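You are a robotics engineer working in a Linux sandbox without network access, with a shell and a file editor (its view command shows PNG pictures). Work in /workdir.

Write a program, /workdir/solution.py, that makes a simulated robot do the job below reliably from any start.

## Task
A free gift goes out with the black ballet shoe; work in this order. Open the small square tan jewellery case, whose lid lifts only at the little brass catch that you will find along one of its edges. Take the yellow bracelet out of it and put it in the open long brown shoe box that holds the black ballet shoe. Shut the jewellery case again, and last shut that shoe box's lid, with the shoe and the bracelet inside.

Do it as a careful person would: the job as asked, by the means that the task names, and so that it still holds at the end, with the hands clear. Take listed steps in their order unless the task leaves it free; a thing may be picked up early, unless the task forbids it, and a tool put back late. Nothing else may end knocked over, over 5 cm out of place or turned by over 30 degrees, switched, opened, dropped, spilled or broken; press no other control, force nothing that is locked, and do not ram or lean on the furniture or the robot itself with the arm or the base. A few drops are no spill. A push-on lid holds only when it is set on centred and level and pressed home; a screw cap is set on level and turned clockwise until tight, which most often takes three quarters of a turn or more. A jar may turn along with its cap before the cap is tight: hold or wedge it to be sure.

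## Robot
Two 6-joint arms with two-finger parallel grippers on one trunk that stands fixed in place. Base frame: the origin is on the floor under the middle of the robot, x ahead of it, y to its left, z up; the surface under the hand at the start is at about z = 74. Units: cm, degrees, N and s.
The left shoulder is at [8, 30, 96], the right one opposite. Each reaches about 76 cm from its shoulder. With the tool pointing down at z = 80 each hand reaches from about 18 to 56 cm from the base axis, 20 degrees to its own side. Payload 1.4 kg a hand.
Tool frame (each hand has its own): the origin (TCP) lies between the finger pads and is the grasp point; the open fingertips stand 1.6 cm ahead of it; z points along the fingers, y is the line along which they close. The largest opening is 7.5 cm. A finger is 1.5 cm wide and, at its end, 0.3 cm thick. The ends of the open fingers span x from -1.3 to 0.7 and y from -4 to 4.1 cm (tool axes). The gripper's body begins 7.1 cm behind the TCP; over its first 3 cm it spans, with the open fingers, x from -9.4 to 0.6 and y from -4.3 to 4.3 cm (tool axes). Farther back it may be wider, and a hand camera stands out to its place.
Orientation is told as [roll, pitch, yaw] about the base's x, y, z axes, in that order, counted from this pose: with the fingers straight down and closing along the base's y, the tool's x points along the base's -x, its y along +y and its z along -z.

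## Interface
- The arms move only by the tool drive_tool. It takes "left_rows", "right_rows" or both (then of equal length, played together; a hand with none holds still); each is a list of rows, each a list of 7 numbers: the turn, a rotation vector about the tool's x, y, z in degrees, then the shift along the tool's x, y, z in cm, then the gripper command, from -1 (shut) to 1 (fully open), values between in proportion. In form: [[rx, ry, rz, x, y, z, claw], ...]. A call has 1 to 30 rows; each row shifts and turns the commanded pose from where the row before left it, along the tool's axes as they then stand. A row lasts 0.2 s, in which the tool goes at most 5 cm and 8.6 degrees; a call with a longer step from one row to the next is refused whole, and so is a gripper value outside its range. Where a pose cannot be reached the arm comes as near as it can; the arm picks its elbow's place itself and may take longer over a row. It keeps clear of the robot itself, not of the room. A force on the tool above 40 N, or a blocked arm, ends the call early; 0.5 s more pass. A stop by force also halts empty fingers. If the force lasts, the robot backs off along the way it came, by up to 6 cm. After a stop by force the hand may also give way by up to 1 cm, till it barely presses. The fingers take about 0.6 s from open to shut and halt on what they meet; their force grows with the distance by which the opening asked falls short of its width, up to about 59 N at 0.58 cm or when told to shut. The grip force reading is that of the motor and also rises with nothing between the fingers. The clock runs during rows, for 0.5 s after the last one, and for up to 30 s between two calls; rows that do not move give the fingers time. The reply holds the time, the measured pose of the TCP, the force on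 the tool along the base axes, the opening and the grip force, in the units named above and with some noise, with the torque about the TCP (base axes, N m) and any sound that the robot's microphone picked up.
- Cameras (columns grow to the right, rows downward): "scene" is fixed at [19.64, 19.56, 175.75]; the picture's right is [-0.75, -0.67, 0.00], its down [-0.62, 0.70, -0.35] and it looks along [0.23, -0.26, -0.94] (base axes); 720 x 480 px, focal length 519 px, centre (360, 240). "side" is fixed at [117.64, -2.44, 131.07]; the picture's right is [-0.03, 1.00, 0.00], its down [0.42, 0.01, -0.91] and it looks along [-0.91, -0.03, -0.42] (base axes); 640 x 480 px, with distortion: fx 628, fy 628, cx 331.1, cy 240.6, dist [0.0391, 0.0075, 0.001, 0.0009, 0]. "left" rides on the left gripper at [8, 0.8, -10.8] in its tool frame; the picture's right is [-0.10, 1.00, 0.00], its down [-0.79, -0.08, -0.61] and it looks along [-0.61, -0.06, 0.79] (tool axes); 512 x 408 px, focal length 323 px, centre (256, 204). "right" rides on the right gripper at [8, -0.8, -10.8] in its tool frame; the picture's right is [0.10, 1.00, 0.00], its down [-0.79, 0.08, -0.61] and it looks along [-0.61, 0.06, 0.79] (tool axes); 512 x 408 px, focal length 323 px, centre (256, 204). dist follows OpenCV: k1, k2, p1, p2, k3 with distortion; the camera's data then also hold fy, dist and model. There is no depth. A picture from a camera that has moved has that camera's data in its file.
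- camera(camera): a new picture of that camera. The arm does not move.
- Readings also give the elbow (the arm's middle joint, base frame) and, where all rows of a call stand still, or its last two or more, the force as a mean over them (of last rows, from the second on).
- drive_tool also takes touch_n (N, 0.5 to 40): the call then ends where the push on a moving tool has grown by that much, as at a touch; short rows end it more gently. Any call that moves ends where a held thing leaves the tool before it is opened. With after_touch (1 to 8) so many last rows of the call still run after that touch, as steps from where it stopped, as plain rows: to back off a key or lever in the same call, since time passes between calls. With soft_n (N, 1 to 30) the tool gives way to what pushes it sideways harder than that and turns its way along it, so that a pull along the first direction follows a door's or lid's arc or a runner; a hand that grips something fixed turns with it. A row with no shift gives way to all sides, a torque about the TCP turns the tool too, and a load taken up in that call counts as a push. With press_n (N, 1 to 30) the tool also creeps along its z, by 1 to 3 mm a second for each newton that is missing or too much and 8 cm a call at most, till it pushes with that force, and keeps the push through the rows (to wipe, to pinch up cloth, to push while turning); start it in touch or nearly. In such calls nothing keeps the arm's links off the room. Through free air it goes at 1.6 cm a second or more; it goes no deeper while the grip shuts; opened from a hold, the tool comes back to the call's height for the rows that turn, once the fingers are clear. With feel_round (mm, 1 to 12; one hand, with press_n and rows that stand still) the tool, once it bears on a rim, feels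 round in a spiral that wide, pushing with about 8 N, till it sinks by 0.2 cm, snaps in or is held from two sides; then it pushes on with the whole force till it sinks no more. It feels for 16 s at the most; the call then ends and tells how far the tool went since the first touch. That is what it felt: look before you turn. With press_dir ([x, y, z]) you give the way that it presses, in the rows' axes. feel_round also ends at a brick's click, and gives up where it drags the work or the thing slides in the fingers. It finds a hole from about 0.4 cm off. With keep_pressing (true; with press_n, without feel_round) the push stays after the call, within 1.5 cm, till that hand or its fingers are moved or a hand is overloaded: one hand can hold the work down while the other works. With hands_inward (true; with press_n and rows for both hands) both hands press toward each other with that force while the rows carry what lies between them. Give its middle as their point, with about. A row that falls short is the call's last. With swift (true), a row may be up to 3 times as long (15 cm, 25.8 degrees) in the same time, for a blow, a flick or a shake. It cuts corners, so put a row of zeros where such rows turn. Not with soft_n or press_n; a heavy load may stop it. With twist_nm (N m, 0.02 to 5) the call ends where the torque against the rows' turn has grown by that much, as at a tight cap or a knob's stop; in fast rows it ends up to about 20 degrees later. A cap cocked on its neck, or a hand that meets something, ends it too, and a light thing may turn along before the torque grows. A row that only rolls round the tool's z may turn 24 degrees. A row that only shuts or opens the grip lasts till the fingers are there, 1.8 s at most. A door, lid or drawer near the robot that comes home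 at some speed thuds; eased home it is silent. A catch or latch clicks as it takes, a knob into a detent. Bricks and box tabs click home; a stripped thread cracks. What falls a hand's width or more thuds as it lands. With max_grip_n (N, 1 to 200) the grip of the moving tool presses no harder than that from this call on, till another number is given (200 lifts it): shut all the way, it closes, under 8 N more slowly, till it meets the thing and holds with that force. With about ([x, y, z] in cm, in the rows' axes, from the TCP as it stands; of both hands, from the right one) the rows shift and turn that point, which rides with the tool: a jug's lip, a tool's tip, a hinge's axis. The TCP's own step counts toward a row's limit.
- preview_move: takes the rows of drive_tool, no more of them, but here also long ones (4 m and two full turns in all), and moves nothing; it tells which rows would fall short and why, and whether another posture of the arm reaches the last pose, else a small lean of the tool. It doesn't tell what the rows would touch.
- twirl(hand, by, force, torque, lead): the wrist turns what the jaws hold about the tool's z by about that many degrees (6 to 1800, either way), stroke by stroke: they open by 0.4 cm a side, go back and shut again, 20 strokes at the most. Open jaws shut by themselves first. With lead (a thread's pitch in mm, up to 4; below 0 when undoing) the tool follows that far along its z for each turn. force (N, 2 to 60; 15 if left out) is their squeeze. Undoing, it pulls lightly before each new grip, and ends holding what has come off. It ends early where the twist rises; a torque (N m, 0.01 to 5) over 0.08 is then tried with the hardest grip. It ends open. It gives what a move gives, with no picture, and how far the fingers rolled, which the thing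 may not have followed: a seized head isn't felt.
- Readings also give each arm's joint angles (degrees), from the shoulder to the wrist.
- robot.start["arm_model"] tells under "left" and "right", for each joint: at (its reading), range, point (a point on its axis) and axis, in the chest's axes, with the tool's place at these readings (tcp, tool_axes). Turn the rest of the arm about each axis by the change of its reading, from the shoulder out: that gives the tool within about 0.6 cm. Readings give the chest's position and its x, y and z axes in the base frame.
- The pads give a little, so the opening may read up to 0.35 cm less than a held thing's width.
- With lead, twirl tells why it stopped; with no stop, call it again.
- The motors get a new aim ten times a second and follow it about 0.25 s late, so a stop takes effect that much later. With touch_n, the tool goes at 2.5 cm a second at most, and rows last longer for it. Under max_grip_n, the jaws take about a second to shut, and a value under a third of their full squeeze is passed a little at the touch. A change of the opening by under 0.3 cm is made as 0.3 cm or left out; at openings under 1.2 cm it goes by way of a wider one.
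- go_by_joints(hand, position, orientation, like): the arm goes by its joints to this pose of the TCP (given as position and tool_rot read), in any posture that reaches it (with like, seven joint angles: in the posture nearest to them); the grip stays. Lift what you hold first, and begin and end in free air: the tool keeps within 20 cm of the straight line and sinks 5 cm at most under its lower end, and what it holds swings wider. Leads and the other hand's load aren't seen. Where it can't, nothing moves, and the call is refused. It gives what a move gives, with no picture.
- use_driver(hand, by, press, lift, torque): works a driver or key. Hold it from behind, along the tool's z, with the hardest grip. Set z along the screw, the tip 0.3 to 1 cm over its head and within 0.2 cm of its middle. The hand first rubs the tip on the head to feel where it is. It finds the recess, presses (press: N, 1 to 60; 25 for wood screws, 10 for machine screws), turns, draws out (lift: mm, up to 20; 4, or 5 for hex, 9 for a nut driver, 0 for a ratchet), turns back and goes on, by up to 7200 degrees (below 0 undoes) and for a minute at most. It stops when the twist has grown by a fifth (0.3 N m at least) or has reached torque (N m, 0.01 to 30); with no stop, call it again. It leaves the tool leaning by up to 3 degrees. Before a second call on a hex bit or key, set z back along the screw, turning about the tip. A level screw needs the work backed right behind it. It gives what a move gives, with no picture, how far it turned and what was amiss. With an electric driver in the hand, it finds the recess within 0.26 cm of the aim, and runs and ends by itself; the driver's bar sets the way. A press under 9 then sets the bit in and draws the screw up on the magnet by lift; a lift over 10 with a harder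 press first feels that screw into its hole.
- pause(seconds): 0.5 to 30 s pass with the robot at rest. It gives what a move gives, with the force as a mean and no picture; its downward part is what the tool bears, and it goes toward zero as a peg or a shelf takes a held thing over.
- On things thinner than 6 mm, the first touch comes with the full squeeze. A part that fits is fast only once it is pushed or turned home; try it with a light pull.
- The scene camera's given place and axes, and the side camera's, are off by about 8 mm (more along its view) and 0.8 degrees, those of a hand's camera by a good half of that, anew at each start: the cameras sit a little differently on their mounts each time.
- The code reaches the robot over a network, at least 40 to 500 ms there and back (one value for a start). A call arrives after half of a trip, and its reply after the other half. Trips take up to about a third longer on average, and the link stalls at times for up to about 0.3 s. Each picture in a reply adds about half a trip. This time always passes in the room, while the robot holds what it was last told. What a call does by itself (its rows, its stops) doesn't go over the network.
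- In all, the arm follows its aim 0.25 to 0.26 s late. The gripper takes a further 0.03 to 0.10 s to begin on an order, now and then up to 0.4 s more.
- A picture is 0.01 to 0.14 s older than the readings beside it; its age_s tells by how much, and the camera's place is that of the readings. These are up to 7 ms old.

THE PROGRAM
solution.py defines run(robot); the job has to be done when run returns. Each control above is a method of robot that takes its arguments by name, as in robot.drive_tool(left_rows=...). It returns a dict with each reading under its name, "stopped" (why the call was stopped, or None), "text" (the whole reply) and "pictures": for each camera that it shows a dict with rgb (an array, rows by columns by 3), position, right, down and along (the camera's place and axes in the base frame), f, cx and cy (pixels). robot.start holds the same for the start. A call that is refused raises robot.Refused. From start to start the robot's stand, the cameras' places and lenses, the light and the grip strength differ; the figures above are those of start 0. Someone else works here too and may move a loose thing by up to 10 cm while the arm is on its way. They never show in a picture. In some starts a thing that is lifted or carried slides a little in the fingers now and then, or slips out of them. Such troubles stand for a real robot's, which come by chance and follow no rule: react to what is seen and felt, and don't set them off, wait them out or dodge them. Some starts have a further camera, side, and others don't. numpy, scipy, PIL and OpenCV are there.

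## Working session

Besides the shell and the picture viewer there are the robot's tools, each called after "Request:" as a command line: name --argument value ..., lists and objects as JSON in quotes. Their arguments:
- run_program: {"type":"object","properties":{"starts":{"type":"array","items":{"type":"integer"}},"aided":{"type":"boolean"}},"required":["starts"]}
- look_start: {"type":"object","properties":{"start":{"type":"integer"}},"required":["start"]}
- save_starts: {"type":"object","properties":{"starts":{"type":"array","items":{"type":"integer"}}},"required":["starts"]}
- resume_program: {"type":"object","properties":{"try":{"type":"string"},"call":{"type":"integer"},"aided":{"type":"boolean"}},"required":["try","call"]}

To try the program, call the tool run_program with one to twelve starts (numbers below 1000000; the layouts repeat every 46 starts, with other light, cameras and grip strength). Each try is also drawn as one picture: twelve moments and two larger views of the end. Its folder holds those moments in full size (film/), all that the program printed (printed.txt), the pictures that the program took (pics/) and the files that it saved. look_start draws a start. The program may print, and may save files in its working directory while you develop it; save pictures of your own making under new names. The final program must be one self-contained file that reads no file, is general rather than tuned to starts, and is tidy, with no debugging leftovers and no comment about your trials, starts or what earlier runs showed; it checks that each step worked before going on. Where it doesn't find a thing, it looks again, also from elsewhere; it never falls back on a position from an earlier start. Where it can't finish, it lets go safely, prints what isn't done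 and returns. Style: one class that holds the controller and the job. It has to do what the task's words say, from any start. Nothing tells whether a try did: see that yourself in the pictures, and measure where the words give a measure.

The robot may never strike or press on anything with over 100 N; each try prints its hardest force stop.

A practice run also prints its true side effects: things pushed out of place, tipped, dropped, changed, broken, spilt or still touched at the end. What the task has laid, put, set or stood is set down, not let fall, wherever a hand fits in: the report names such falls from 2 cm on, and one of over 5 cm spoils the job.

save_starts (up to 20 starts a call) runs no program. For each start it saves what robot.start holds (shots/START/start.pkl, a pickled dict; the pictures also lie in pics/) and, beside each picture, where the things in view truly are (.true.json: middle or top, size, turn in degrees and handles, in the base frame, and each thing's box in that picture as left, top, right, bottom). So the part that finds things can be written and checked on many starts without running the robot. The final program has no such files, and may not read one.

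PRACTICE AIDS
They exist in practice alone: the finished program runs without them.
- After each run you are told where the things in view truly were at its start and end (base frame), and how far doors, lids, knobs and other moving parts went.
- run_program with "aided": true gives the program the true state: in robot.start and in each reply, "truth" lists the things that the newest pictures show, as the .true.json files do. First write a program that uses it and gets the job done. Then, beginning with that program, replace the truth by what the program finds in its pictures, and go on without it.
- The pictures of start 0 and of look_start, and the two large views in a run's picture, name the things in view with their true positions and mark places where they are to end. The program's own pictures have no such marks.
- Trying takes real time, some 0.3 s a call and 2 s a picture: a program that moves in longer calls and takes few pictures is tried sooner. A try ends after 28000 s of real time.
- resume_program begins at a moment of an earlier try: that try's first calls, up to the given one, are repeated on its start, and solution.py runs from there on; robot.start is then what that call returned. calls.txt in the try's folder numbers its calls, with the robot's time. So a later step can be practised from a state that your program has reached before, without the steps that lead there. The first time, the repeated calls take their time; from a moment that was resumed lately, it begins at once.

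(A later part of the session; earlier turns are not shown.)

```bash
cd /workdir; ls -la . dev; cat dev/build.sh; cat dev/p_head.py
```

```text
.:
total 84
drwxr-xr-x  8 agent agent  4096 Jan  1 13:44 .
drwxr-xr-x 22 root  root   4096 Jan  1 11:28 ..
drwxr-xr-x  2 agent agent  4096 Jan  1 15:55 __pycache__
drwxr-xr-x  2 agent agent  4096 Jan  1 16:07 dev
drwxr-xr-x  2 agent agent  4096 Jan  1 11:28 pics
drwxr-xr-x 23 agent agent  4096 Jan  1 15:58 runs
drwxr-xr-x 48 agent agent  4096 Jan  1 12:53 shots
-rw-r--r--  1 agent agent 51241 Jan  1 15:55 solution.py
drwxr-xr-x  3 agent agent  4096 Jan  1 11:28 start0

dev:
total 6868
drwxr-xr-x 2 agent agent    4096 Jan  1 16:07 .
drwxr-xr-x 8 agent agent    4096 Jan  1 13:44 ..
-rwxr-xr-x 1 agent agent     297 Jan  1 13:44 build.sh
-rw-r--r-- 1 agent agent    1080 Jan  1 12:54 crop.py
-rw-r--r-- 1 agent agent    1671 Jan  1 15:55 dbg.py
-rw-r--r-- 1 agent agent     973 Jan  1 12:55 e1.py
-rw-r--r-- 1 agent agent    1205 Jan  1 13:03 e2.py
-rw-r--r-- 1 agent agent     800 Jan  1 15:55 e3.py
-rw-r--r-- 1 agent agent    1127 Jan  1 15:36 e4.py
-rw-r--r-- 1 agent agent  773584 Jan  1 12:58 f_a.png
-rw-r--r-- 1 agent agent  789012 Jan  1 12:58 f_b.png
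-rw-r--r-- 1 agent agent  740162 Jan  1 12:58 f_c.png
-rw-r--r-- 1 agent agent  736726 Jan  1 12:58 f_d.png
-rw-r--r-- 1 agent agent  745894 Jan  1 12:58 f_e.png
-rw-r--r-- 1 agent agent    2587 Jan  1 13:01 fing.pkl
-rwxr-xr-x 1 agent agent     461 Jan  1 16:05 key.sh
-rw-r--r-- 1 agent agent    3565 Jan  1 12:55 lib0.py
-rw-r--r-- 1 agent agent    1411 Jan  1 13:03 lib1.py
-rw-r--r-- 1 agent agent 1247583 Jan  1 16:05 m1.png
-rw-r--r-- 1 agent agent 1755336 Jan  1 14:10 m2.png
-rw-r--r-- 1 agent agent     838 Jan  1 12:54 mont.py
-rw-r--r-- 1 agent agent    4032 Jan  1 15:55 p_box_vis.py
-rw-r--r-- 1 agent agent    7914 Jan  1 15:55 p_case_vis.py
-rw-r--r-- 1 agent agent    3611 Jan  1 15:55 p_dev.py
-rw-r--r-- 1 agent agent   10917 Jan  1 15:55 p_head.py
-rw-r--r-- 1 agent agent   11995 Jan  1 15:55 p_job.py
-rw-r--r-- 1 agent agent   11972 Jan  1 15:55 p_motion.py
-rwxr-xr-x 1 agent agent     302 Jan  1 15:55 pl.sh
-rw-r--r-- 1 agent agent     803 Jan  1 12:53 summ.py
-rw-r--r-- 1 agent agent     887 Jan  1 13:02 t1.py
-rw-r--r-- 1 agent agent     496 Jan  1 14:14 t10.py
-rw-r--r-- 1 agent agent    1404 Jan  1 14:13 t11.py
-rw-r--r-- 1 agent agent    1631 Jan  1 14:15 t12.py
-rw-r--r-- 1 agent agent     748 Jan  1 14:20 t13.py
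-rw-r--r-- 1 agent agent    1215 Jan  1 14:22 t14.py
-rw-r--r-- 1 agent agent    1143 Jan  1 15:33 t15.py
-rw-r--r-- 1 agent agent     466 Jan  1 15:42 t16.py
-rw-r--r-- 1 agent agent    1470 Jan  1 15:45 t17.py
-rw-r--r-- 1 agent agent    1003 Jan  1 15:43 t18.py
-rw-r--r-- 1 agent agent     506 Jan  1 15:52 t19.py
-rw-r--r-- 1 agent agent     577 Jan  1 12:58 t2.py
-rw-r--r-- 1 agent agent    1154 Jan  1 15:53 t20.py
-rw-r--r-- 1 agent agent     714 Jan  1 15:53 t21.py
-rw-r--r-- 1 agent agent     708 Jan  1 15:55 t22.py
-rw-r--r-- 1 agent agent     577 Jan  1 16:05 t23.py
-rw-r--r-- 1 agent agent    1225 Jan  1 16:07 t24.py
-rw-r--r-- 1 agent agent    1128 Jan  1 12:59 t3.py
-rw-r--r-- 1 agent agent    3976 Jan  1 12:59 t4.py
-rw-r--r-- 1 agent agent     460 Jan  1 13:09 t5.py
-rw-r--r-- 1 agent agent     962 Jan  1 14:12 t6.py
-rw-r--r-- 1 agent agent     491 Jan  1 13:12 t7.py
-rw-r--r-- 1 agent agent     635 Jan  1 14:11 t8.py
-rw-r--r-- 1 agent agent     979 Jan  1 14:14 t9.py
-rw-r--r-- 1 agent agent    5120 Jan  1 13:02 vis0.py
-rw-r--r-- 1 agent agent     529 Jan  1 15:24 vv.py
#!/bin/bash
# usage: build.sh tail-files...
cd /workdir
cat dev/p_head.py dev/p_motion.py dev/p_case_vis.py $( [ -f dev/p_box_vis.py ] && echo dev/p_box_vis.py ) dev/p_job.py > solution.py
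for f in "$@"; do cat dev/$f.py >> solution.py; done
python3 -m py_compile solution.py && wc -l solution.py
"""Moves the bracelet from the jewellery case into the shoe box and shuts both.

The right hand works the case; it passes the bracelet to the left hand, which works
the shoe box. Units are cm, degrees and N.

Case and shoe box are both hinged boxes. The state of one is [x, y, z, yaw, lid]: the
middle of its underside, its turn about the vertical and the lid's angle. In its own
frame x runs along the hinge, y from the lid's free edge to the hinge, and z up.
"""
import itertools
from collections import namedtuple

import cv2
import numpy as np
from scipy.ndimage import gaussian_filter, map_coordinates
from scipy.optimize import least_squares

X, Y, Z = np.eye(3)
TABLE_Z = 74.0

CASE_HALF, CASE_RIM, CASE_LID = 5.0, 2.8, 1.45
CASE_HINGE = np.array([0.0, CASE_HALF, CASE_RIM])
CASE_FLOOR = 0.4
CATCH = np.array([0.0, -5.42, 3.4])
CATCH_WIDTH = 2.55

BOX_HALF_LENGTH, BOX_HALF_WIDTH, BOX_RIM = 14.7, 6.4, 10.2
BOX_HINGE = np.array([0.0, 6.45, 10.3])
BOX_WALL, BOX_LID_WIDTH, BOX_LID_OPEN = 0.3, 13.1, 120.0

SHOE_HALF_SIZE = (11.5, 3.2)
RING_RADIUS, RING_WALL = 3.05, 0.8
# Where the left hand holds the bracelet's middle, in its tool frame.
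RING_IN_LEFT = np.array([-0.3, 0.0, RING_RADIUS + 0.1])

OPEN = 7.5
FINGERTIP = np.array([0.1, 0.0, 1.55])
# One finger's outline as its hand camera sees it, from the pad's far edge round the tip
# (tool axes, y counted outward from the pad), and the samples taken on each stretch.
FINGER = np.array([[-4.57, 0.19, -3.21], [-1.56, -0.03, -0.07], [-0.42, 0.0, 1.46],
                   [0.59, 0.02, 1.52], [0.62, 0.26, 1.6], [0.68, 0.76, -1.24],
                   [0.75, 2.17, -4.77]])
FINGER_SAMPLES = (14, 8, 5, 2, 14, 14)
# The right hand camera's nominal place and axes (right, down, along) in the tool frame.
CAMERA_PLACE = np.array([8.0, -0.8, -10.8])
CAMERA_AXES = np.array([[0.0974, 0.9953, 0.0], [-0.787, 0.077, -0.6122],
                        [-0.6093, 0.0597, 0.7907]])
# The tint of grey things that the colour rules expect.
GREY = np.array([1.06, 1.0, 0.94])
ROWS_PER_CALL = 30
# How far friction makes each joint trail its command; the third joint is fixed.
JOINT_LAG = np.array([0.15, 0.7, 0.0, 0.38, 0.28, 0.3, 0.25])
MOTION_WEIGHTS = np.array([1, 1, 1, 0.35, 0.35, 0.35])

Fit = namedtuple("Fit", "x share support")


def unit(v):
    return v / np.linalg.norm(v, axis=-1, keepdims=True)


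def turn(vector):
    """Rotation matrix of a rotation vector."""
    return cv2.Rodrigues(np.radians(np.asarray(vector, float)))[0]


def turn_vector(matrix):
    return np.degrees(cv2.Rodrigues(matrix)[0].ravel())


def attitude(yaw, pitch=0.0, roll=0.0):
    """Tool axes as columns; a negative pitch points the fingers toward the heading."""
    return turn(Z * yaw) @ turn(Y * pitch) @ turn(X * roll) @ np.diag([-1.0, 1.0, -1.0])


def motion(start, end):
    """Shift and rotation vector from one pose (place, axes) to another."""
    return np.r_[end[0] - start[0], turn_vector(end[1] @ start[1].T)]


def displaced(pose, by):
    return pose[0] + by[:3], turn(by[3:]) @ pose[1]


def joint_change(jacobian, by):
    """The change of the joints that moves the tool by this much, damped near singular postures."""
    weighted = jacobian * MOTION_WEIGHTS[:, None]
    return weighted.T @ np.linalg.solve(weighted @ weighted.T + 0.0012 * np.eye(6), by * MOTION_WEIGHTS)


def heading(vector):
    return np.degrees(np.arctan2(vector[1], vector[0]))


def wrap(angle):
    return (angle + 180.0) % 360.0 - 180.0


def placed(state, points):
    """Points of a hinged box's own frame in the base frame."""
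    return np.asarray(points) @ turn(Z * state[3]).T + state[:3]


def local(state, points):
    return (np.asarray(points) - state[:3]) @ turn(Z * state[3])


def swung(points, hinge, angle):
    """Points of a shut lid, once it is opened by the angle."""
    return (np.asarray(points) - hinge) @ turn(-X * angle).T + hinge


def chamfered(low, high, bevel=0.12):
    corners = []
    for upper in itertools.product((False, True), repeat=3):
        corner, inward = np.where(upper, high, low), np.where(upper, -bevel, bevel)
        corners += [corner + inward * (1 - axis) for axis in np.eye(3)]
    return np.array(corners)


def along(start, end, count):
    """Evenly spread points on a line, and the line's direction at each."""
    start, end = np.asarray(start, float), np.asarray(end, float)
    share = (np.arange(count)[:, None] + 0.5) / count
    return start + share * (end - start), np.tile(unit(end - start), (count, 1))


def project(view, points):
    seen = (np.asarray(points) - view["place"]) @ view["axes"].T
    return view["centre"] + view["f"] * seen[..., :2] / np.maximum(seen[..., 2:], 1e-3)


def project_edge(view, points, ahead):
    """Pixels of edge points, and the normals there, given a point a little ahead of each."""
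    pixels = project(view, points)
    tangents = unit(project(view, ahead) - pixels + 1e-12)
    return pixels, tangents[:, ::-1] * [1, -1]


def sample(image, pixels, outside=0.0):
    return map_coordinates(image, [pixels[..., 1], pixels[..., 0]], order=1, cval=outside)


def is_free(view, pixels):
    """Whether pixels lie in the picture and off the camera's own gripper."""
    return sample(view["free"], pixels) > 0.9


def plan_view(view, image, middle, half, step, outside=0.0):
    """An image redrawn on the level plane through the middle; rows run along x."""
    ticks = np.arange(-half, half + step / 2, step)
    points = middle + ticks[:, None, None] * X + ticks[None, :, None] * Y
    pixels = project(view, points)
    values = np.where(is_free(view, pixels), sample(image, pixels), outside)
    return values.astype(np.float32), points


def best_matches(view, image, middle, half, size, yaws, count):
    """Likeliest places and turns of a level rectangle that is high in an image from 0 to 1."""
    step = 0.5
    values, points = plan_view(view, image, middle, half, step, 0.5)
    ticks = np.arange(-16, 16.1, step)
    grid = ticks[:, None, None] * X[:2] + ticks[None, :, None] * Y[:2]
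    scores = []
    for yaw in yaws:
        beyond = (np.abs(grid @ turn(Z * yaw)[:2, :2]) - size).max(2)
        inside, around = beyond < -0.6, np.abs(beyond - 1.7) < 1.1
        scores.append(cv2.filter2D(values, -1, inside / inside.sum() - around / around.sum()))
    scores, found = np.array(scores), []
    while len(found) < count and scores.max() > 0.35:
        k, i, j = np.unravel_index(scores.argmax(), scores.shape)
        found.append((points[i, j], yaws[k]))
        scores[:, np.linalg.norm(points - points[i, j], axis=2) < 6] = 0
    return found


def colour_gains(rgb):
    """Gains that take a camera's colour cast out, judged by the commonest grey in a picture."""
    pixels = rgb[::4, ::4].reshape(-1, 3) + 1.0
    tints, cast = np.vstack([pixels / pixels.mean(1, keepdims=True), GREY]), GREY
    for radius in (0.2, 0.12, 0.08, 0.08):
        distance = np.linalg.norm(tints - cast, axis=1)
        cast = np.median(tints[distance <= max(radius, distance.min())], 0)
    return np.clip(GREY / cast, 0.9, 1.1)


def brown_image(view):
    """From 0 on grey, black and white to 1 on brown card, lit or shaded."""
    red, blue = view["rgb"][..., 0], view["rgb"][..., 2]
    return np.clip(((red - blue) / (red + blue + 25) - 0.08) / 0.3, 0, 1)


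def tan_image(view):
    """High on tan leather, even in glaring light, and low on grey."""
    return view["rgb"][..., 0] - 0.7 * view["rgb"][..., 2]


def gold_image(view):
    """From 0 to 1: how yellow, rather than tan or grey, each pixel is."""
    red, green, blue = np.moveaxis(view["rgb"], 2, 0)
    yellow = (green - blue - 0.9 * np.abs(red - green)) / (green + 40)
    return np.clip((yellow - 0.12) / 0.18, 0, 1)


def nearest_peaks(response, offsets):
    """Offset and height of the highest peak in each row of a response."""
    rows = np.arange(len(response))
    top = response.argmax(1).clip(1, len(offsets) - 2)
    before, peak, after = (response[rows, top + k] for k in (-1, 0, 1))
    shift = 0.5 * (before - after) / np.minimum(before - 2 * peak + after, -1e-9)
    return offsets[top] + np.clip(shift, -1, 1) * (offsets[1] - offsets[0]), peak


def step_response(image, floor):
    """Response to an image falling along the normal; 1 means a clear edge."""
    def respond(pixels, normals):
        return (sample(image, pixels - normals) - sample(image, pixels + normals)) / floor
    return respond


def explore(view, drawn, respond, guess, sigma):
    """A rough fit from afar, by a random search that narrows round its best trials."""
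    random = np.random.default_rng()
    trials = guess + sigma * random.standard_normal((4000, len(guess)))
    middle = guess
    for _ in range(12):
        pixels, normals = drawn(middle)
        slopes = np.array([(drawn(middle + step)[0] - pixels) / step.sum() for step in np.diag(sigma / 10)])
        moved = pixels + np.tensordot(trials - middle, slopes, 1)
        score = (respond(moved, normals).clip(0, 1) * is_free(view, moved)).sum(-1)
        best = trials[np.argsort((((trials - guess) / sigma) ** 2).sum(1) - score)[:80]]
        first, second, third = best[random.integers(len(best), size=(3, 1200))]
        trials = np.r_[best, first + random.uniform(0, 0.7, (1200, 1)) * (second - third)]
        middle = best[0]
    return middle


def align(view, edges, respond, guess, sigma, reaches, start=None):
    """Fits a model's edges to a picture.

    edges(x) picks the samples that show at the parameters x, and returns a function that
    gives their pixels and normals for any parameters. Returns the fitted parameters, the
    share of the samples that lie on an edge of the picture, and a score for ranking fits.
    """
    guess = np.asarray(guess, float)
    x = guess if start is None else start
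    for reach in reaches:
        drawn = edges(x)
        pixels, normals = drawn(x)
        free = is_free(view, pixels)
        if free.sum() < 20:
            return Fit(x, 0.0, 0)
        offsets = np.arange(-reach, reach + 0.1, 0.5)
        lines = pixels + offsets[:, None, None] * normals
        response = (respond(lines, normals) * is_free(view, lines)).T
        offset, height = nearest_peaks(response * (1 - 0.3 * (offsets / reach) ** 2), offsets)
        goal = pixels + offset[:, None] * normals
        weight = np.clip(2 * height - 0.6, 0, 1) * free
        scale = max(reach / 6, 0.6)

        def misses(trial):
            return ((drawn(trial)[0] - goal) * normals).sum(1)

        def residuals(trial):
            damped = misses(trial) / scale
            damped *= np.sqrt(np.log1p(damped ** 2 + 1e-9) / (damped ** 2 + 1e-9))
            return np.r_[damped * weight, 2 * (trial - guess) / sigma]

        x = least_squares(residuals, x, x_scale=sigma, max_nfev=15).x
    hits = ((np.abs(misses(x)) < 1.5) & (weight > 0.3)).sum()
    return Fit(x, hits / free.sum(), hits - (free.sum() - hits) / 4)
```

```bash
cd /workdir; cat dev/p_motion.py
```

```text
class GiftPacker:
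    """Controller and job. A step that can't be finished raises RuntimeError."""

    def __init__(self, robot):
        self.robot = robot
        self.state = robot.start
        self.chest = np.array(robot.start["chest position"], float)
        self.model = robot.start["arm_model"]
        # Per hand: the turn from its attitude as read to the true one, how far the command is
        # ahead of each joint, the commanded opening, and the camera's offset on its mount.
        self.skew = {hand: np.eye(3) for hand in self.model}
        self.lead = {hand: np.zeros(7) for hand in self.model}
        self.opening = {hand: OPEN for hand in self.model}
        self.mount = {hand: np.zeros(6) for hand in self.model}
        self.gains = {}
        self.case = None
        self.box = None
        self.gap = None

    # ---------------------------------------------------------------- arms

    def pose(self, hand):
        roll, pitch, yaw = self.state[hand + "_tool_rot"]
        return (np.array(self.state[hand + "_position"], float),
                self.skew[hand] @ attitude(yaw, pitch, roll))

    def width(self, hand):
        return self.state[hand + "_gripper_width"]

    def joints(self, hand):
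        return np.array(self.state[hand + "_joint angles"], float)

    def forward(self, hand, joints):
        """Tool pose at these joint angles, and each joint's point and axis."""
        arm = self.model[hand]
        axes, shift, points, lines = np.eye(3), self.chest, [], []
        for angle, at, point, axis in zip(joints, arm["at"], arm["point"], arm["axis"]):
            points.append(axes @ point + shift)
            lines.append(axes @ axis)
            axes = axes @ turn(np.array(axis) * (angle - at))
            shift = points[-1] - axes @ point
        tool = self.skew[hand] @ axes @ np.array(arm["tool_axes"]).T
        return axes @ arm["tcp"] + shift, tool, np.array(points), np.array(lines)

    def jacobian(self, hand, joints):
        """The tool's shift and turn for each degree of each joint."""
        tip, _, points, lines = self.forward(hand, joints)
        return np.c_[np.radians(np.cross(lines, tip - points)), lines].T * (JOINT_LAG > 0)

    def solve(self, hand, place, axes):
        """Joint angles for a tool pose, clear of the limits and of a straight elbow, or None."""
        arm = self.model[hand]
        low, high = np.array(arm["range"], float).T
        margin = np.where(high > low, 3.0, 0.0)
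        low, high = low + margin, high - margin
        low[3] = 28.0
        swing = heading(place - self.chest - arm["point"][0]) * arm["axis"][0][2]
        joints = np.array([swing, 35.0, 0.0, 90.0, 30.0, 90.0, 0.0])
        for _ in range(60):
            miss = motion(self.forward(hand, joints)[:2], (place, axes))
            if np.linalg.norm(miss * MOTION_WEIGHTS) < 0.1:
                return joints
            change = joint_change(self.jacobian(hand, joints), miss)
            joints = np.clip(joints + change * min(1, 25 / np.abs(change).max()), low, high)
        return None

    def choose(self, hand, choices, poses, purpose):
        """The first of the choices for which the hand reaches all of poses(choice)."""
        for choice in choices:
            if all(self.solve(hand, *pose) is not None for pose in poses(choice)):
                return choice
        raise RuntimeError(f"the {hand} hand can't reach far enough to {purpose}")

    def move(self, hand, path, opening=None, step=2.5, wait=0, **options):
        """Drives a hand from where it is through poses; returns why it was stopped, or None.

        The command runs ahead of each joint by what friction makes that joint lag.
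        """
        if opening is not None:
            self.opening[hand] = opening
        claw = 2 * self.opening[hand] / OPEN - 1
        pose, joints, lead, rows = self.pose(hand), self.joints(hand), self.lead[hand], []
        command = displaced(pose, self.jacobian(hand, joints) @ lead)
        for goal in path:
            whole = motion(pose, goal)
            count = int(max(np.linalg.norm(whole[:3]) / step, np.linalg.norm(whole[3:]) / 5.5)) + 1
            for _ in range(count):
                jacobian = self.jacobian(hand, joints)
                change = joint_change(jacobian, whole / count)
                pose, joints = displaced(pose, whole / count), joints + change
                lead = np.clip(lead + 3 * change, -JOINT_LAG, JOINT_LAG)
                before, command = command, displaced(pose, jacobian @ lead)
                shift, spin = motion(before, command).reshape(2, 3)
                rows.append([*(spin @ before[1]), *(self.skew[hand] @ shift @ before[1]), claw])
        rows += [[0, 0, 0, 0, 0, 0, claw]] * wait
        for first in range(0, len(rows), ROWS_PER_CALL):
            batch = np.array(rows[first:first + ROWS_PER_CALL], float).tolist()
            self.state = self.robot.drive_tool(**{hand + "_rows": batch}, **options)
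            if self.state["stopped"]:
                lead = np.zeros(7)
                break
        self.lead[hand] = lead
        return self.state["stopped"]

    def shift(self, hand, offset, **options):
        place, axes = self.pose(hand)
        return self.move(hand, [(place + offset, axes)], **options)

    def travel(self, hand, place, axes, opening=None):
        """A long move through free air, evenly in the joints, so that no limit is met."""
        start, end = self.joints(hand), self.solve(hand, place, axes)
        path = []
        if end is not None:
            count = int(np.abs(end - start).max() / 5) + 1
            path = [self.forward(hand, start + (end - start) * k / count)[:2] for k in range(1, count)]
        return self.move(hand, path + [(place, axes)], opening, step=3.0)

    def arrive(self, hand, place, axes, within=0.15, **options):
        """Moves to a pose and works off what is left; tells whether the tool got there."""
        for _ in range(4):
            if self.move(hand, [(place, axes)], **options):
                return False
            miss = np.linalg.norm(self.pose(hand)[0] - place)
            if not within < miss < 1.5:
                break
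        return miss < 0.5

    def grip(self, hand, force):
        """Shuts the fingers and returns their opening."""
        self.move(hand, [], opening=0.0, wait=7, max_grip_n=force)
        return self.width(hand)

    def holds(self, hand):
        """Whether the shut fingers have the bracelet's wall between them."""
        return self.opening[hand] == 0 and 0.35 < self.width(hand) < 1.4

    def spread(self, hand, opening):
        self.move(hand, [], opening=opening, wait=4)

    # ---------------------------------------------------------------- cameras

    @staticmethod
    def mounted(hand, offset):
        """Place and axes of a hand's camera in the tool frame."""
        mirror = np.array([1, 1 if hand == "right" else -1, 1])
        axes = CAMERA_AXES * mirror * np.array([[mirror[1]], [1], [1]])
        return {"place": CAMERA_PLACE * mirror + offset[:3], "axes": axes @ turn(offset[3:]).T}

    def view(self, camera):
        """A new picture, with the camera's calibrated pose and a mask of its own gripper."""
        picture = self.robot.camera(camera=camera)["pictures"][camera]
        rgb, focal = np.asarray(picture["rgb"]), picture["f"]
        if np.any(picture.get("dist", 0)):
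            lens = np.array([[focal, 0, picture["cx"]], [0, picture.get("fy", focal), picture["cy"]], [0, 0, 1]])
            plain = np.array([[focal, 0, picture["cx"]], [0, focal, picture["cy"]], [0, 0, 1]])
            rgb = cv2.undistort(rgb, lens, np.asarray(picture["dist"], float), None, plain)
        if camera not in self.gains:
            self.gains[camera] = colour_gains(rgb)
        view = {"rgb": cv2.GaussianBlur((rgb * self.gains[camera]).astype(np.float32), (0, 0), 0.7), "f": focal,
                "centre": np.array([picture["cx"], picture["cy"]]) - 0.5,
                "free": np.ones(rgb.shape[:2], np.float32),
                "place": np.array(picture["position"], float),
                "axes": np.array([picture[k] for k in ("right", "down", "along")], float)}
        if camera in self.model:
            view.update(self.mounted(camera, self.mount[camera]))
            self.mask_gripper(view, self.width(camera))
            place, axes = self.pose(camera)
            view.update(place=place + axes @ view["place"], axes=view["axes"] @ axes.T, tool=place)
        return view

    @staticmethod
    def mask_gripper(view, opening):
        outline = np.r_[[[-7.0, 0.2, -6.0]], FINGER, [[0.75, 3.2, -7.1], [0.75, 0.0, -8.5]]]
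        shapes = [outline * [1, side, 1] + Y * side * opening / 2 for side in (-1, 1)]
        shapes.append([[0.6, -12, -6.2], [0.6, 12, -6.2], [0.6, 12, -12], [0.6, -12, -12]])
        for shape in shapes:
            corners = project(view, shape).round().astype(np.int32)
            cv2.fillPoly(view["free"], [corners], 0)
            cv2.polylines(view["free"], [corners], True, 0, 7)

    def calibrate(self, hand):
        """Finds how the camera sits on its mount from the outline of the fingers."""
        view = dict(self.view(hand), **self.mounted(hand, np.zeros(6)))
        view["free"] = np.ones_like(view["free"])
        stretches = []
        for side in (-1, 1):
            outline = FINGER * [1, side, 1] + Y * side * self.width(hand) / 2
            for start, end, count in zip(outline, outline[1:], FINGER_SAMPLES):
                stretches.append(along(*(start, end)[::side], count))
        points, tangents = (np.concatenate(part) for part in zip(*stretches))

        def drawn(offset):
            return project_edge(dict(view, **self.mounted(hand, offset)), points, points + 0.01 * tangents)

        dark = -np.log(view["rgb"].sum(2) + 40)
        slope_v, slope_u = np.gradient(gaussian_filter(dark, 1.3))
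        normals = drawn(np.zeros(6))[1]
        seen = (points - view["place"]) @ view["axes"].T
        ticks = np.arange(-1.6, 1.61, 0.08)
        best, guess = -np.inf, None
        for depth in np.arange(-2.4, 2.41, 0.15):
            u, v = ((view["centre"][k] + view["f"] * (seen[:, k] - ticks[:, None]) / (seen[:, 2] - depth))
                    .round().astype(int).clip(0, dark.shape[1 - k] - 1) for k in (0, 1))
            fall = -slope_u[v[None], u[:, None]] * normals[:, 0] - slope_v[v[None], u[:, None]] * normals[:, 1]
            score = fall.clip(-0.02, 0.06).mean(2)
            if score.max() > best:
                i, j = np.unravel_index(score.argmax(), score.shape)
                best, guess = score.max(), np.r_[np.array([ticks[i], ticks[j], depth]) @ view["axes"], 0, 0, 0]
        fit = align(view, lambda _: drawn, step_response(dark, 0.1), guess,
                    np.array([1, 1, 1, 0.6, 0.6, 0.6]), (5, 3, 2))
        if fit.share > 0.6:
            self.mount[hand] = fit.x
        return fit.share > 0.6

    def look_at(self, hand, target, yaw, distance, opening=OPEN):
        """Points a hand's camera at a place, just past the fingertips, and takes a view."""
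        camera = self.mounted(hand, self.mount[hand])
        spot = camera["place"] + distance * unit(np.array([0, -0.2, 1]) @ camera["axes"])

        def pose(leans):
            axes = turn(Y * -leans[1]) @ attitude(yaw, -leans[0])
            return target - axes @ spot, axes

        leans = sorted(itertools.product(range(0, 31, 10), range(0, 41, 10)), key=lambda pair: (sum(pair), pair[1]))
        self.travel(hand, *pose(self.choose(hand, leans, lambda pair: [pose(pair)], "take a look")), opening)
        return self.view(hand)

    @staticmethod
    def tilted(view, tilt):
        """The view of a hand that is turned a little about its grasp point."""
        if "tool" not in view:
            return view
        axes = turn(tilt)
        return dict(view, place=view["tool"] + axes @ (view["place"] - view["tool"]), axes=view["axes"] @ axes.T)
```

```bash
cd /workdir; cat dev/p_case_vis.py; cat dev/p_box_vis.py
```

```text
    # ---------------------------------------------------------------- seeing the case

    def fit_case(self, view, guess, sigma, reaches):
        """Fits the case's outline. The parameters are its state and the hand's tilt about x and y."""
        half = np.array([CASE_HALF, CASE_HALF, 0])
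        base = chamfered(-half, half + Z * CASE_RIM)
        lid = chamfered(Z * CASE_RIM - half, half + Z * (CASE_RIM + CASE_LID))

        def world(x, points, on_lid):
            return placed(x, np.where(on_lid, swung(points, CASE_HINGE, x[4]), points))

        def edges(x):
            seen = self.tilted(view, [*x[5:], 0])
            pixels = [project(seen, world(x, part, part is lid)).astype(np.float32) for part in (base, lid)]
            hulls = [cv2.convexHull(part, returnPoints=False)[:, 0] for part in pixels]
            samples = [(base[0], X, False)]
            for k, part in enumerate((base, lid)):
                other = pixels[1 - k][hulls[1 - k]]
                for a, b in zip(hulls[k], np.roll(hulls[k], -1)):
                    count = int(min(np.linalg.norm(pixels[k][a] - pixels[k][b]), 300) / 4)
                    if count < 2:
                        continue
                    points, tangents = along(part[a], part[b], count)
                    for point, tangent, pixel in zip(points, tangents, project(seen, world(x, points, k == 1))):
                        if cv2.pointPolygonTest(other, tuple(pixel), True) < 0.7:
                            samples.append((point, tangent, k == 1))
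            points, tangents, on_lid = (np.array(part) for part in zip(*samples))
            return lambda trial: project_edge(self.tilted(view, [*trial[5:], 0]),
                                              world(trial, points, on_lid[:, None]),
                                              world(trial, points + 0.01 * tangents, on_lid[:, None]))

        return align(view, edges, step_response(tan_image(view), 20), np.r_[guess, 0, 0], np.array(sigma), reaches)

    def search_shut_case(self, view, middle, half):
        """A fit of the shut case, with its yaw still open to quarter turns; or None."""
        top = Z * (CASE_RIM + CASE_LID)
        tan = np.maximum(np.clip((tan_image(view) - 40) / 60, 0, 1), brown_image(view))
        depth, reaches = (2, (16, 10, 6, 3, 3)) if "tool" in view else (0.3, (7, 4, 2))
        for place, yaw in best_matches(view, tan, middle + top, half, CASE_HALF, np.arange(-45, 45, 7.5), 3):
            if self.box is None or np.any(np.abs(local(self.box, place)[:2]) > 17):
                fit = self.fit_case(view, [*(place - top), yaw, 0], [3, 3, depth, 10, 0.01, 4, 4], reaches)
                if fit.share > 0.6:
                    return fit
        return None

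    @staticmethod
    def catch_side(view, case):
        """The case's yaw with the catch where its own frame has it, or None if that isn't plain."""
        contrasts = []
        for quarter in range(4):
            state = case + [0, 0, 0, 90 * quarter, 0]
            colours = []
            for middle in (0, -2.3, 2.3):
                patch = [CATCH + [middle + a, b, 0.15] for a in np.linspace(-0.6, 0.6, 5) for b in (-0.2, 0)]
                pixels = project(view, placed(state, patch))
                pixels = pixels[is_free(view, pixels)]
                if len(pixels):
                    colours.append([sample(plane, pixels).mean() for plane in np.moveaxis(view["rgb"], 2, 0)])
            colours = np.array(colours)
            contrasts.append(np.linalg.norm(colours[1:] - colours[0], axis=1).min() if len(colours) == 3 else 0)
        second, best = np.argsort(contrasts)[-2:]
        if contrasts[best] > max(30, 2 * contrasts[second]):
            return wrap(case[3] + 90 * best)
        return None

    def adopt(self, hand, fit):
        """Takes over the hand's tilt from a fit and returns the state in it."""
        self.skew[hand] = turn([*fit.x[5:], 0]) @ self.skew[hand]
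        return fit.x[:5]

    def track_case(self, view, lids, slack=1.0):
        """Updates the case from a right hand view, trying these lid angles; tells whether it fitted."""
        sigma = [slack, slack, 0.7, 3 * slack, 15 if max(lids) else 0.01, 1.5, 1.5]
        fits = [self.fit_case(view, [*self.case[:4], lid], sigma, (20, 12, 6, 3, 3)) for lid in lids]
        best = max(fits, key=lambda fit: fit.support * (fit.x[4] > -5))
        if best.share > 0.6:
            self.case = self.adopt("right", best)
        return best.share > 0.6

    # ---------------------------------------------------------------- seeing the bracelet

    @staticmethod
    def ring_points(count=72):
        angles = np.linspace(0, 2 * np.pi, count, endpoint=False)
        return RING_RADIUS * np.c_[np.cos(angles), np.sin(angles), 0 * angles]

    def search_ring(self, view, middle, half):
        """The middle of a bracelet that lies flat near this place, at its height; or None."""
        step = 0.15 if half < 12 else 0.3
        gold, points = plan_view(view, gold_image(view), middle, half + 5, step, 0.2)
        ticks = np.arange(-round(4.8 / step), round(4.8 / step) + 1) * step
        off = np.abs(np.hypot(ticks[:, None], ticks) - RING_RADIUS)
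        band, beside = off < RING_WALL / 2, np.abs(off - RING_WALL - 0.3) < 0.35
        score = cv2.filter2D(gold, -1, band / band.sum() - beside / beside.sum())
        score[np.abs(points - middle).max(2) > half] = 0
        best = np.unravel_index(score.argmax(), score.shape)
        return points[best] if score[best] > 0.3 else None

    def fit_ring(self, view, middle, axes, sigma):
        """Refines the bracelet's middle and axes (z is its normal); also gives the share of it seen."""
        ring = self.ring_points() @ axes.T
        pixel = np.linalg.norm(middle - view["place"]) / view["f"]
        gold = gaussian_filter(gold_image(view), 0.25 * RING_WALL / pixel)

        def drawn(x):
            points = middle + x[:3] + ring @ turn(axes[:, :2] @ x[3:]).T
            pixels = project(view, points)
            tangents = unit(np.roll(pixels, 1, 0) - np.roll(pixels, -1, 0))
            return pixels, tangents[:, ::-1] * [1, -1]

        def respond(pixels, normals):
            across = normals * 0.8 * RING_WALL / pixel
            return (2 * sample(gold, pixels) - sample(gold, pixels - across) - sample(gold, pixels + across)) / 0.6

        x, share, _ = align(view, lambda _: drawn, respond, np.zeros(5), np.array(sigma),
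                            [reach / pixel for reach in (1.2, 0.7, 0.5)])
        return middle + x[:3], turn(axes[:, :2] @ x[3:]) @ axes, share

    def fit_offered_ring(self, before, view, middle, axes):
        """Like fit_ring, for a bracelet that is seen edge-on and wasn't yet there in the view before."""
        changed = np.clip(np.abs(view["rgb"] - before["rgb"]).max(2) / 12 - 1, 0, 1)
        shape = changed * brown_image(view)
        angles = np.radians(np.arange(0, 360, 30))[:, None, None]
        tube = self.ring_points() * (1 + RING_WALL / 2 / RING_RADIUS * np.cos(angles)) + Z * RING_WALL / 2 * np.sin(angles)
        tube = tube.reshape(-1, 3) @ axes.T

        def world(x, points):
            return middle + x[:3] + points @ turn(axes[:, :2] @ x[3:]).T

        def edges(x):
            hull = cv2.convexHull(project(view, world(x, tube)).astype(np.float32), returnPoints=False)[:, 0]
            starts, ends = tube[hull], tube[np.roll(hull, -1)]
            return lambda trial: project_edge(view, world(trial, (starts + ends) / 2), world(trial, ends))

        guess, sigma = np.zeros(5), np.array([1.5, 1.5, 1.5, 4, 4])
        rough = explore(view, edges(guess), step_response(gaussian_filter(shape, 2.5), 0.15), guess, sigma * [1, 1, 1, 0.01, 0.01])
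        x, share, _ = align(view, edges, step_response(shape, 0.4), guess, sigma, (12, 8, 4, 3), rough)
        return middle + x[:3], turn(axes[:, :2] @ x[3:]) @ axes, share

    # ---------------------------------------------------------------- seeing the shoe box

    @staticmethod
    def box_outline(view, box):
        """Pixels and outward normals of the rim's inner edge and of the lid's outline."""
        length, width = BOX_HALF_LENGTH - BOX_WALL, BOX_HALF_WIDTH - BOX_WALL
        rim = np.array([[length, width], [length, -width], [-length, -width], [-length, width], [length, width]])
        rim = np.c_[rim, np.full(5, BOX_RIM)]
        lid = BOX_HINGE + np.array([[-1, -0.1, 0], [-1, -1, 0], [1, -1, 0], [1, -0.1, 0]]) * [BOX_HALF_LENGTH, BOX_LID_WIDTH, 0]
        parts = []
        for corners, counts in ((rim, (15, 30, 15, 30)), (swung(lid, BOX_HINGE, box[4]), (12, 25, 12))):
            points, tangents = (np.concatenate(part) for part in zip(*map(along, corners, corners[1:], counts)))
            pixels, normals = project_edge(view, placed(box, points), placed(box, points + 0.01 * tangents))
            outward = pixels - project(view, placed(box, points.mean(0)))
            parts.append((pixels, normals * np.sign((normals * outward).sum())))
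        return parts

    def fit_box(self, view, guess, sigma):
        """Fits the open shoe box. The parameters are its state and the hand's tilt about x and y."""
        guess, sigma = np.r_[guess, 0, 0], np.array(sigma)
        shade, brown = -np.log(view["rgb"].sum(2) + 40), brown_image(view)
        on_rim = len(self.box_outline(view, guess)[0][0])

        def drawn(x):
            return [np.concatenate(part) for part in zip(*self.box_outline(self.tilted(view, [*x[5:], 0]), x))]

        def response(blur):
            rim = step_response(gaussian_filter(shade, blur), 0.15)
            lid = step_response(gaussian_filter(brown, blur), 0.2)
            return lambda pixels, normals: np.concatenate(
                [rim(pixels[..., :on_rim, :], normals[:on_rim]), lid(pixels[..., on_rim:, :], normals[on_rim:])], -1)

        rough = explore(view, drawn, response(1.5), guess, sigma)
        return align(view, lambda _: drawn, response(0.3), guess, sigma, (5, 3, 2), rough)

    def search_box(self, view, middle, half):
        """A fit of the open brown box round a shoe that isn't brown; or None."""
        for place, yaw in best_matches(view, 1 - brown_image(view), middle + Z * 2, half, SHOE_HALF_SIZE,
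                                       np.arange(-90, 90, 7.5), 3):
            fits = [self.fit_box(view, [*place[:2], middle[2], yaw + side, BOX_LID_OPEN], [1.5, 1.5, 1, 6, 10, 3, 3])
                    for side in (0, 180) * 2]
            best = max(fits, key=lambda fit: fit.support - abs(fit.x[4] - BOX_LID_OPEN))
            if best.share > 0.65:
                return best
        return None

    def track_box(self, view, slack):
        """Updates the open box from a left hand view; tells whether it fitted."""
        sigma = [slack, slack, 0.7, 2 * slack, 1, 1.5 * slack, 1.5 * slack]
        best = max((self.fit_box(view, self.box, sigma) for _ in range(2)), key=lambda fit: fit.support)
        if best.share > 0.7:
            self.box = self.adopt("left", best)
        return best.share > 0.7

    @staticmethod
    def widest_gap(view, box):
        """The best place on the box's floor between the shoe and a long wall, in the box's frame."""
        inner = BOX_HALF_WIDTH - BOX_WALL
        lengths, depths = np.arange(-11.5, 11.6, 0.5), np.arange(0.8, inner, 0.1)
        brown, gaps = brown_image(view), []
        for side in (-1, 1):
            points = lengths[:, None, None] * X + side * (inner - depths[None, :, None]) * Y
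            clear = np.all([sample(brown, project(view, placed(box, points + Z * height)), 1) > 0.5
                            for height in (2.0, 4.5)], 0)
            room = depths[0] + 0.1 * clear.cumprod(1).sum(1)
            for k in range(6, len(lengths) - 6):
                width = room[k - 6:k + 7].min()
                gaps.append((width, lengths[k], side * (inner - width / 2)))
        return np.array([*max(gaps)[1:], BOX_WALL])
```

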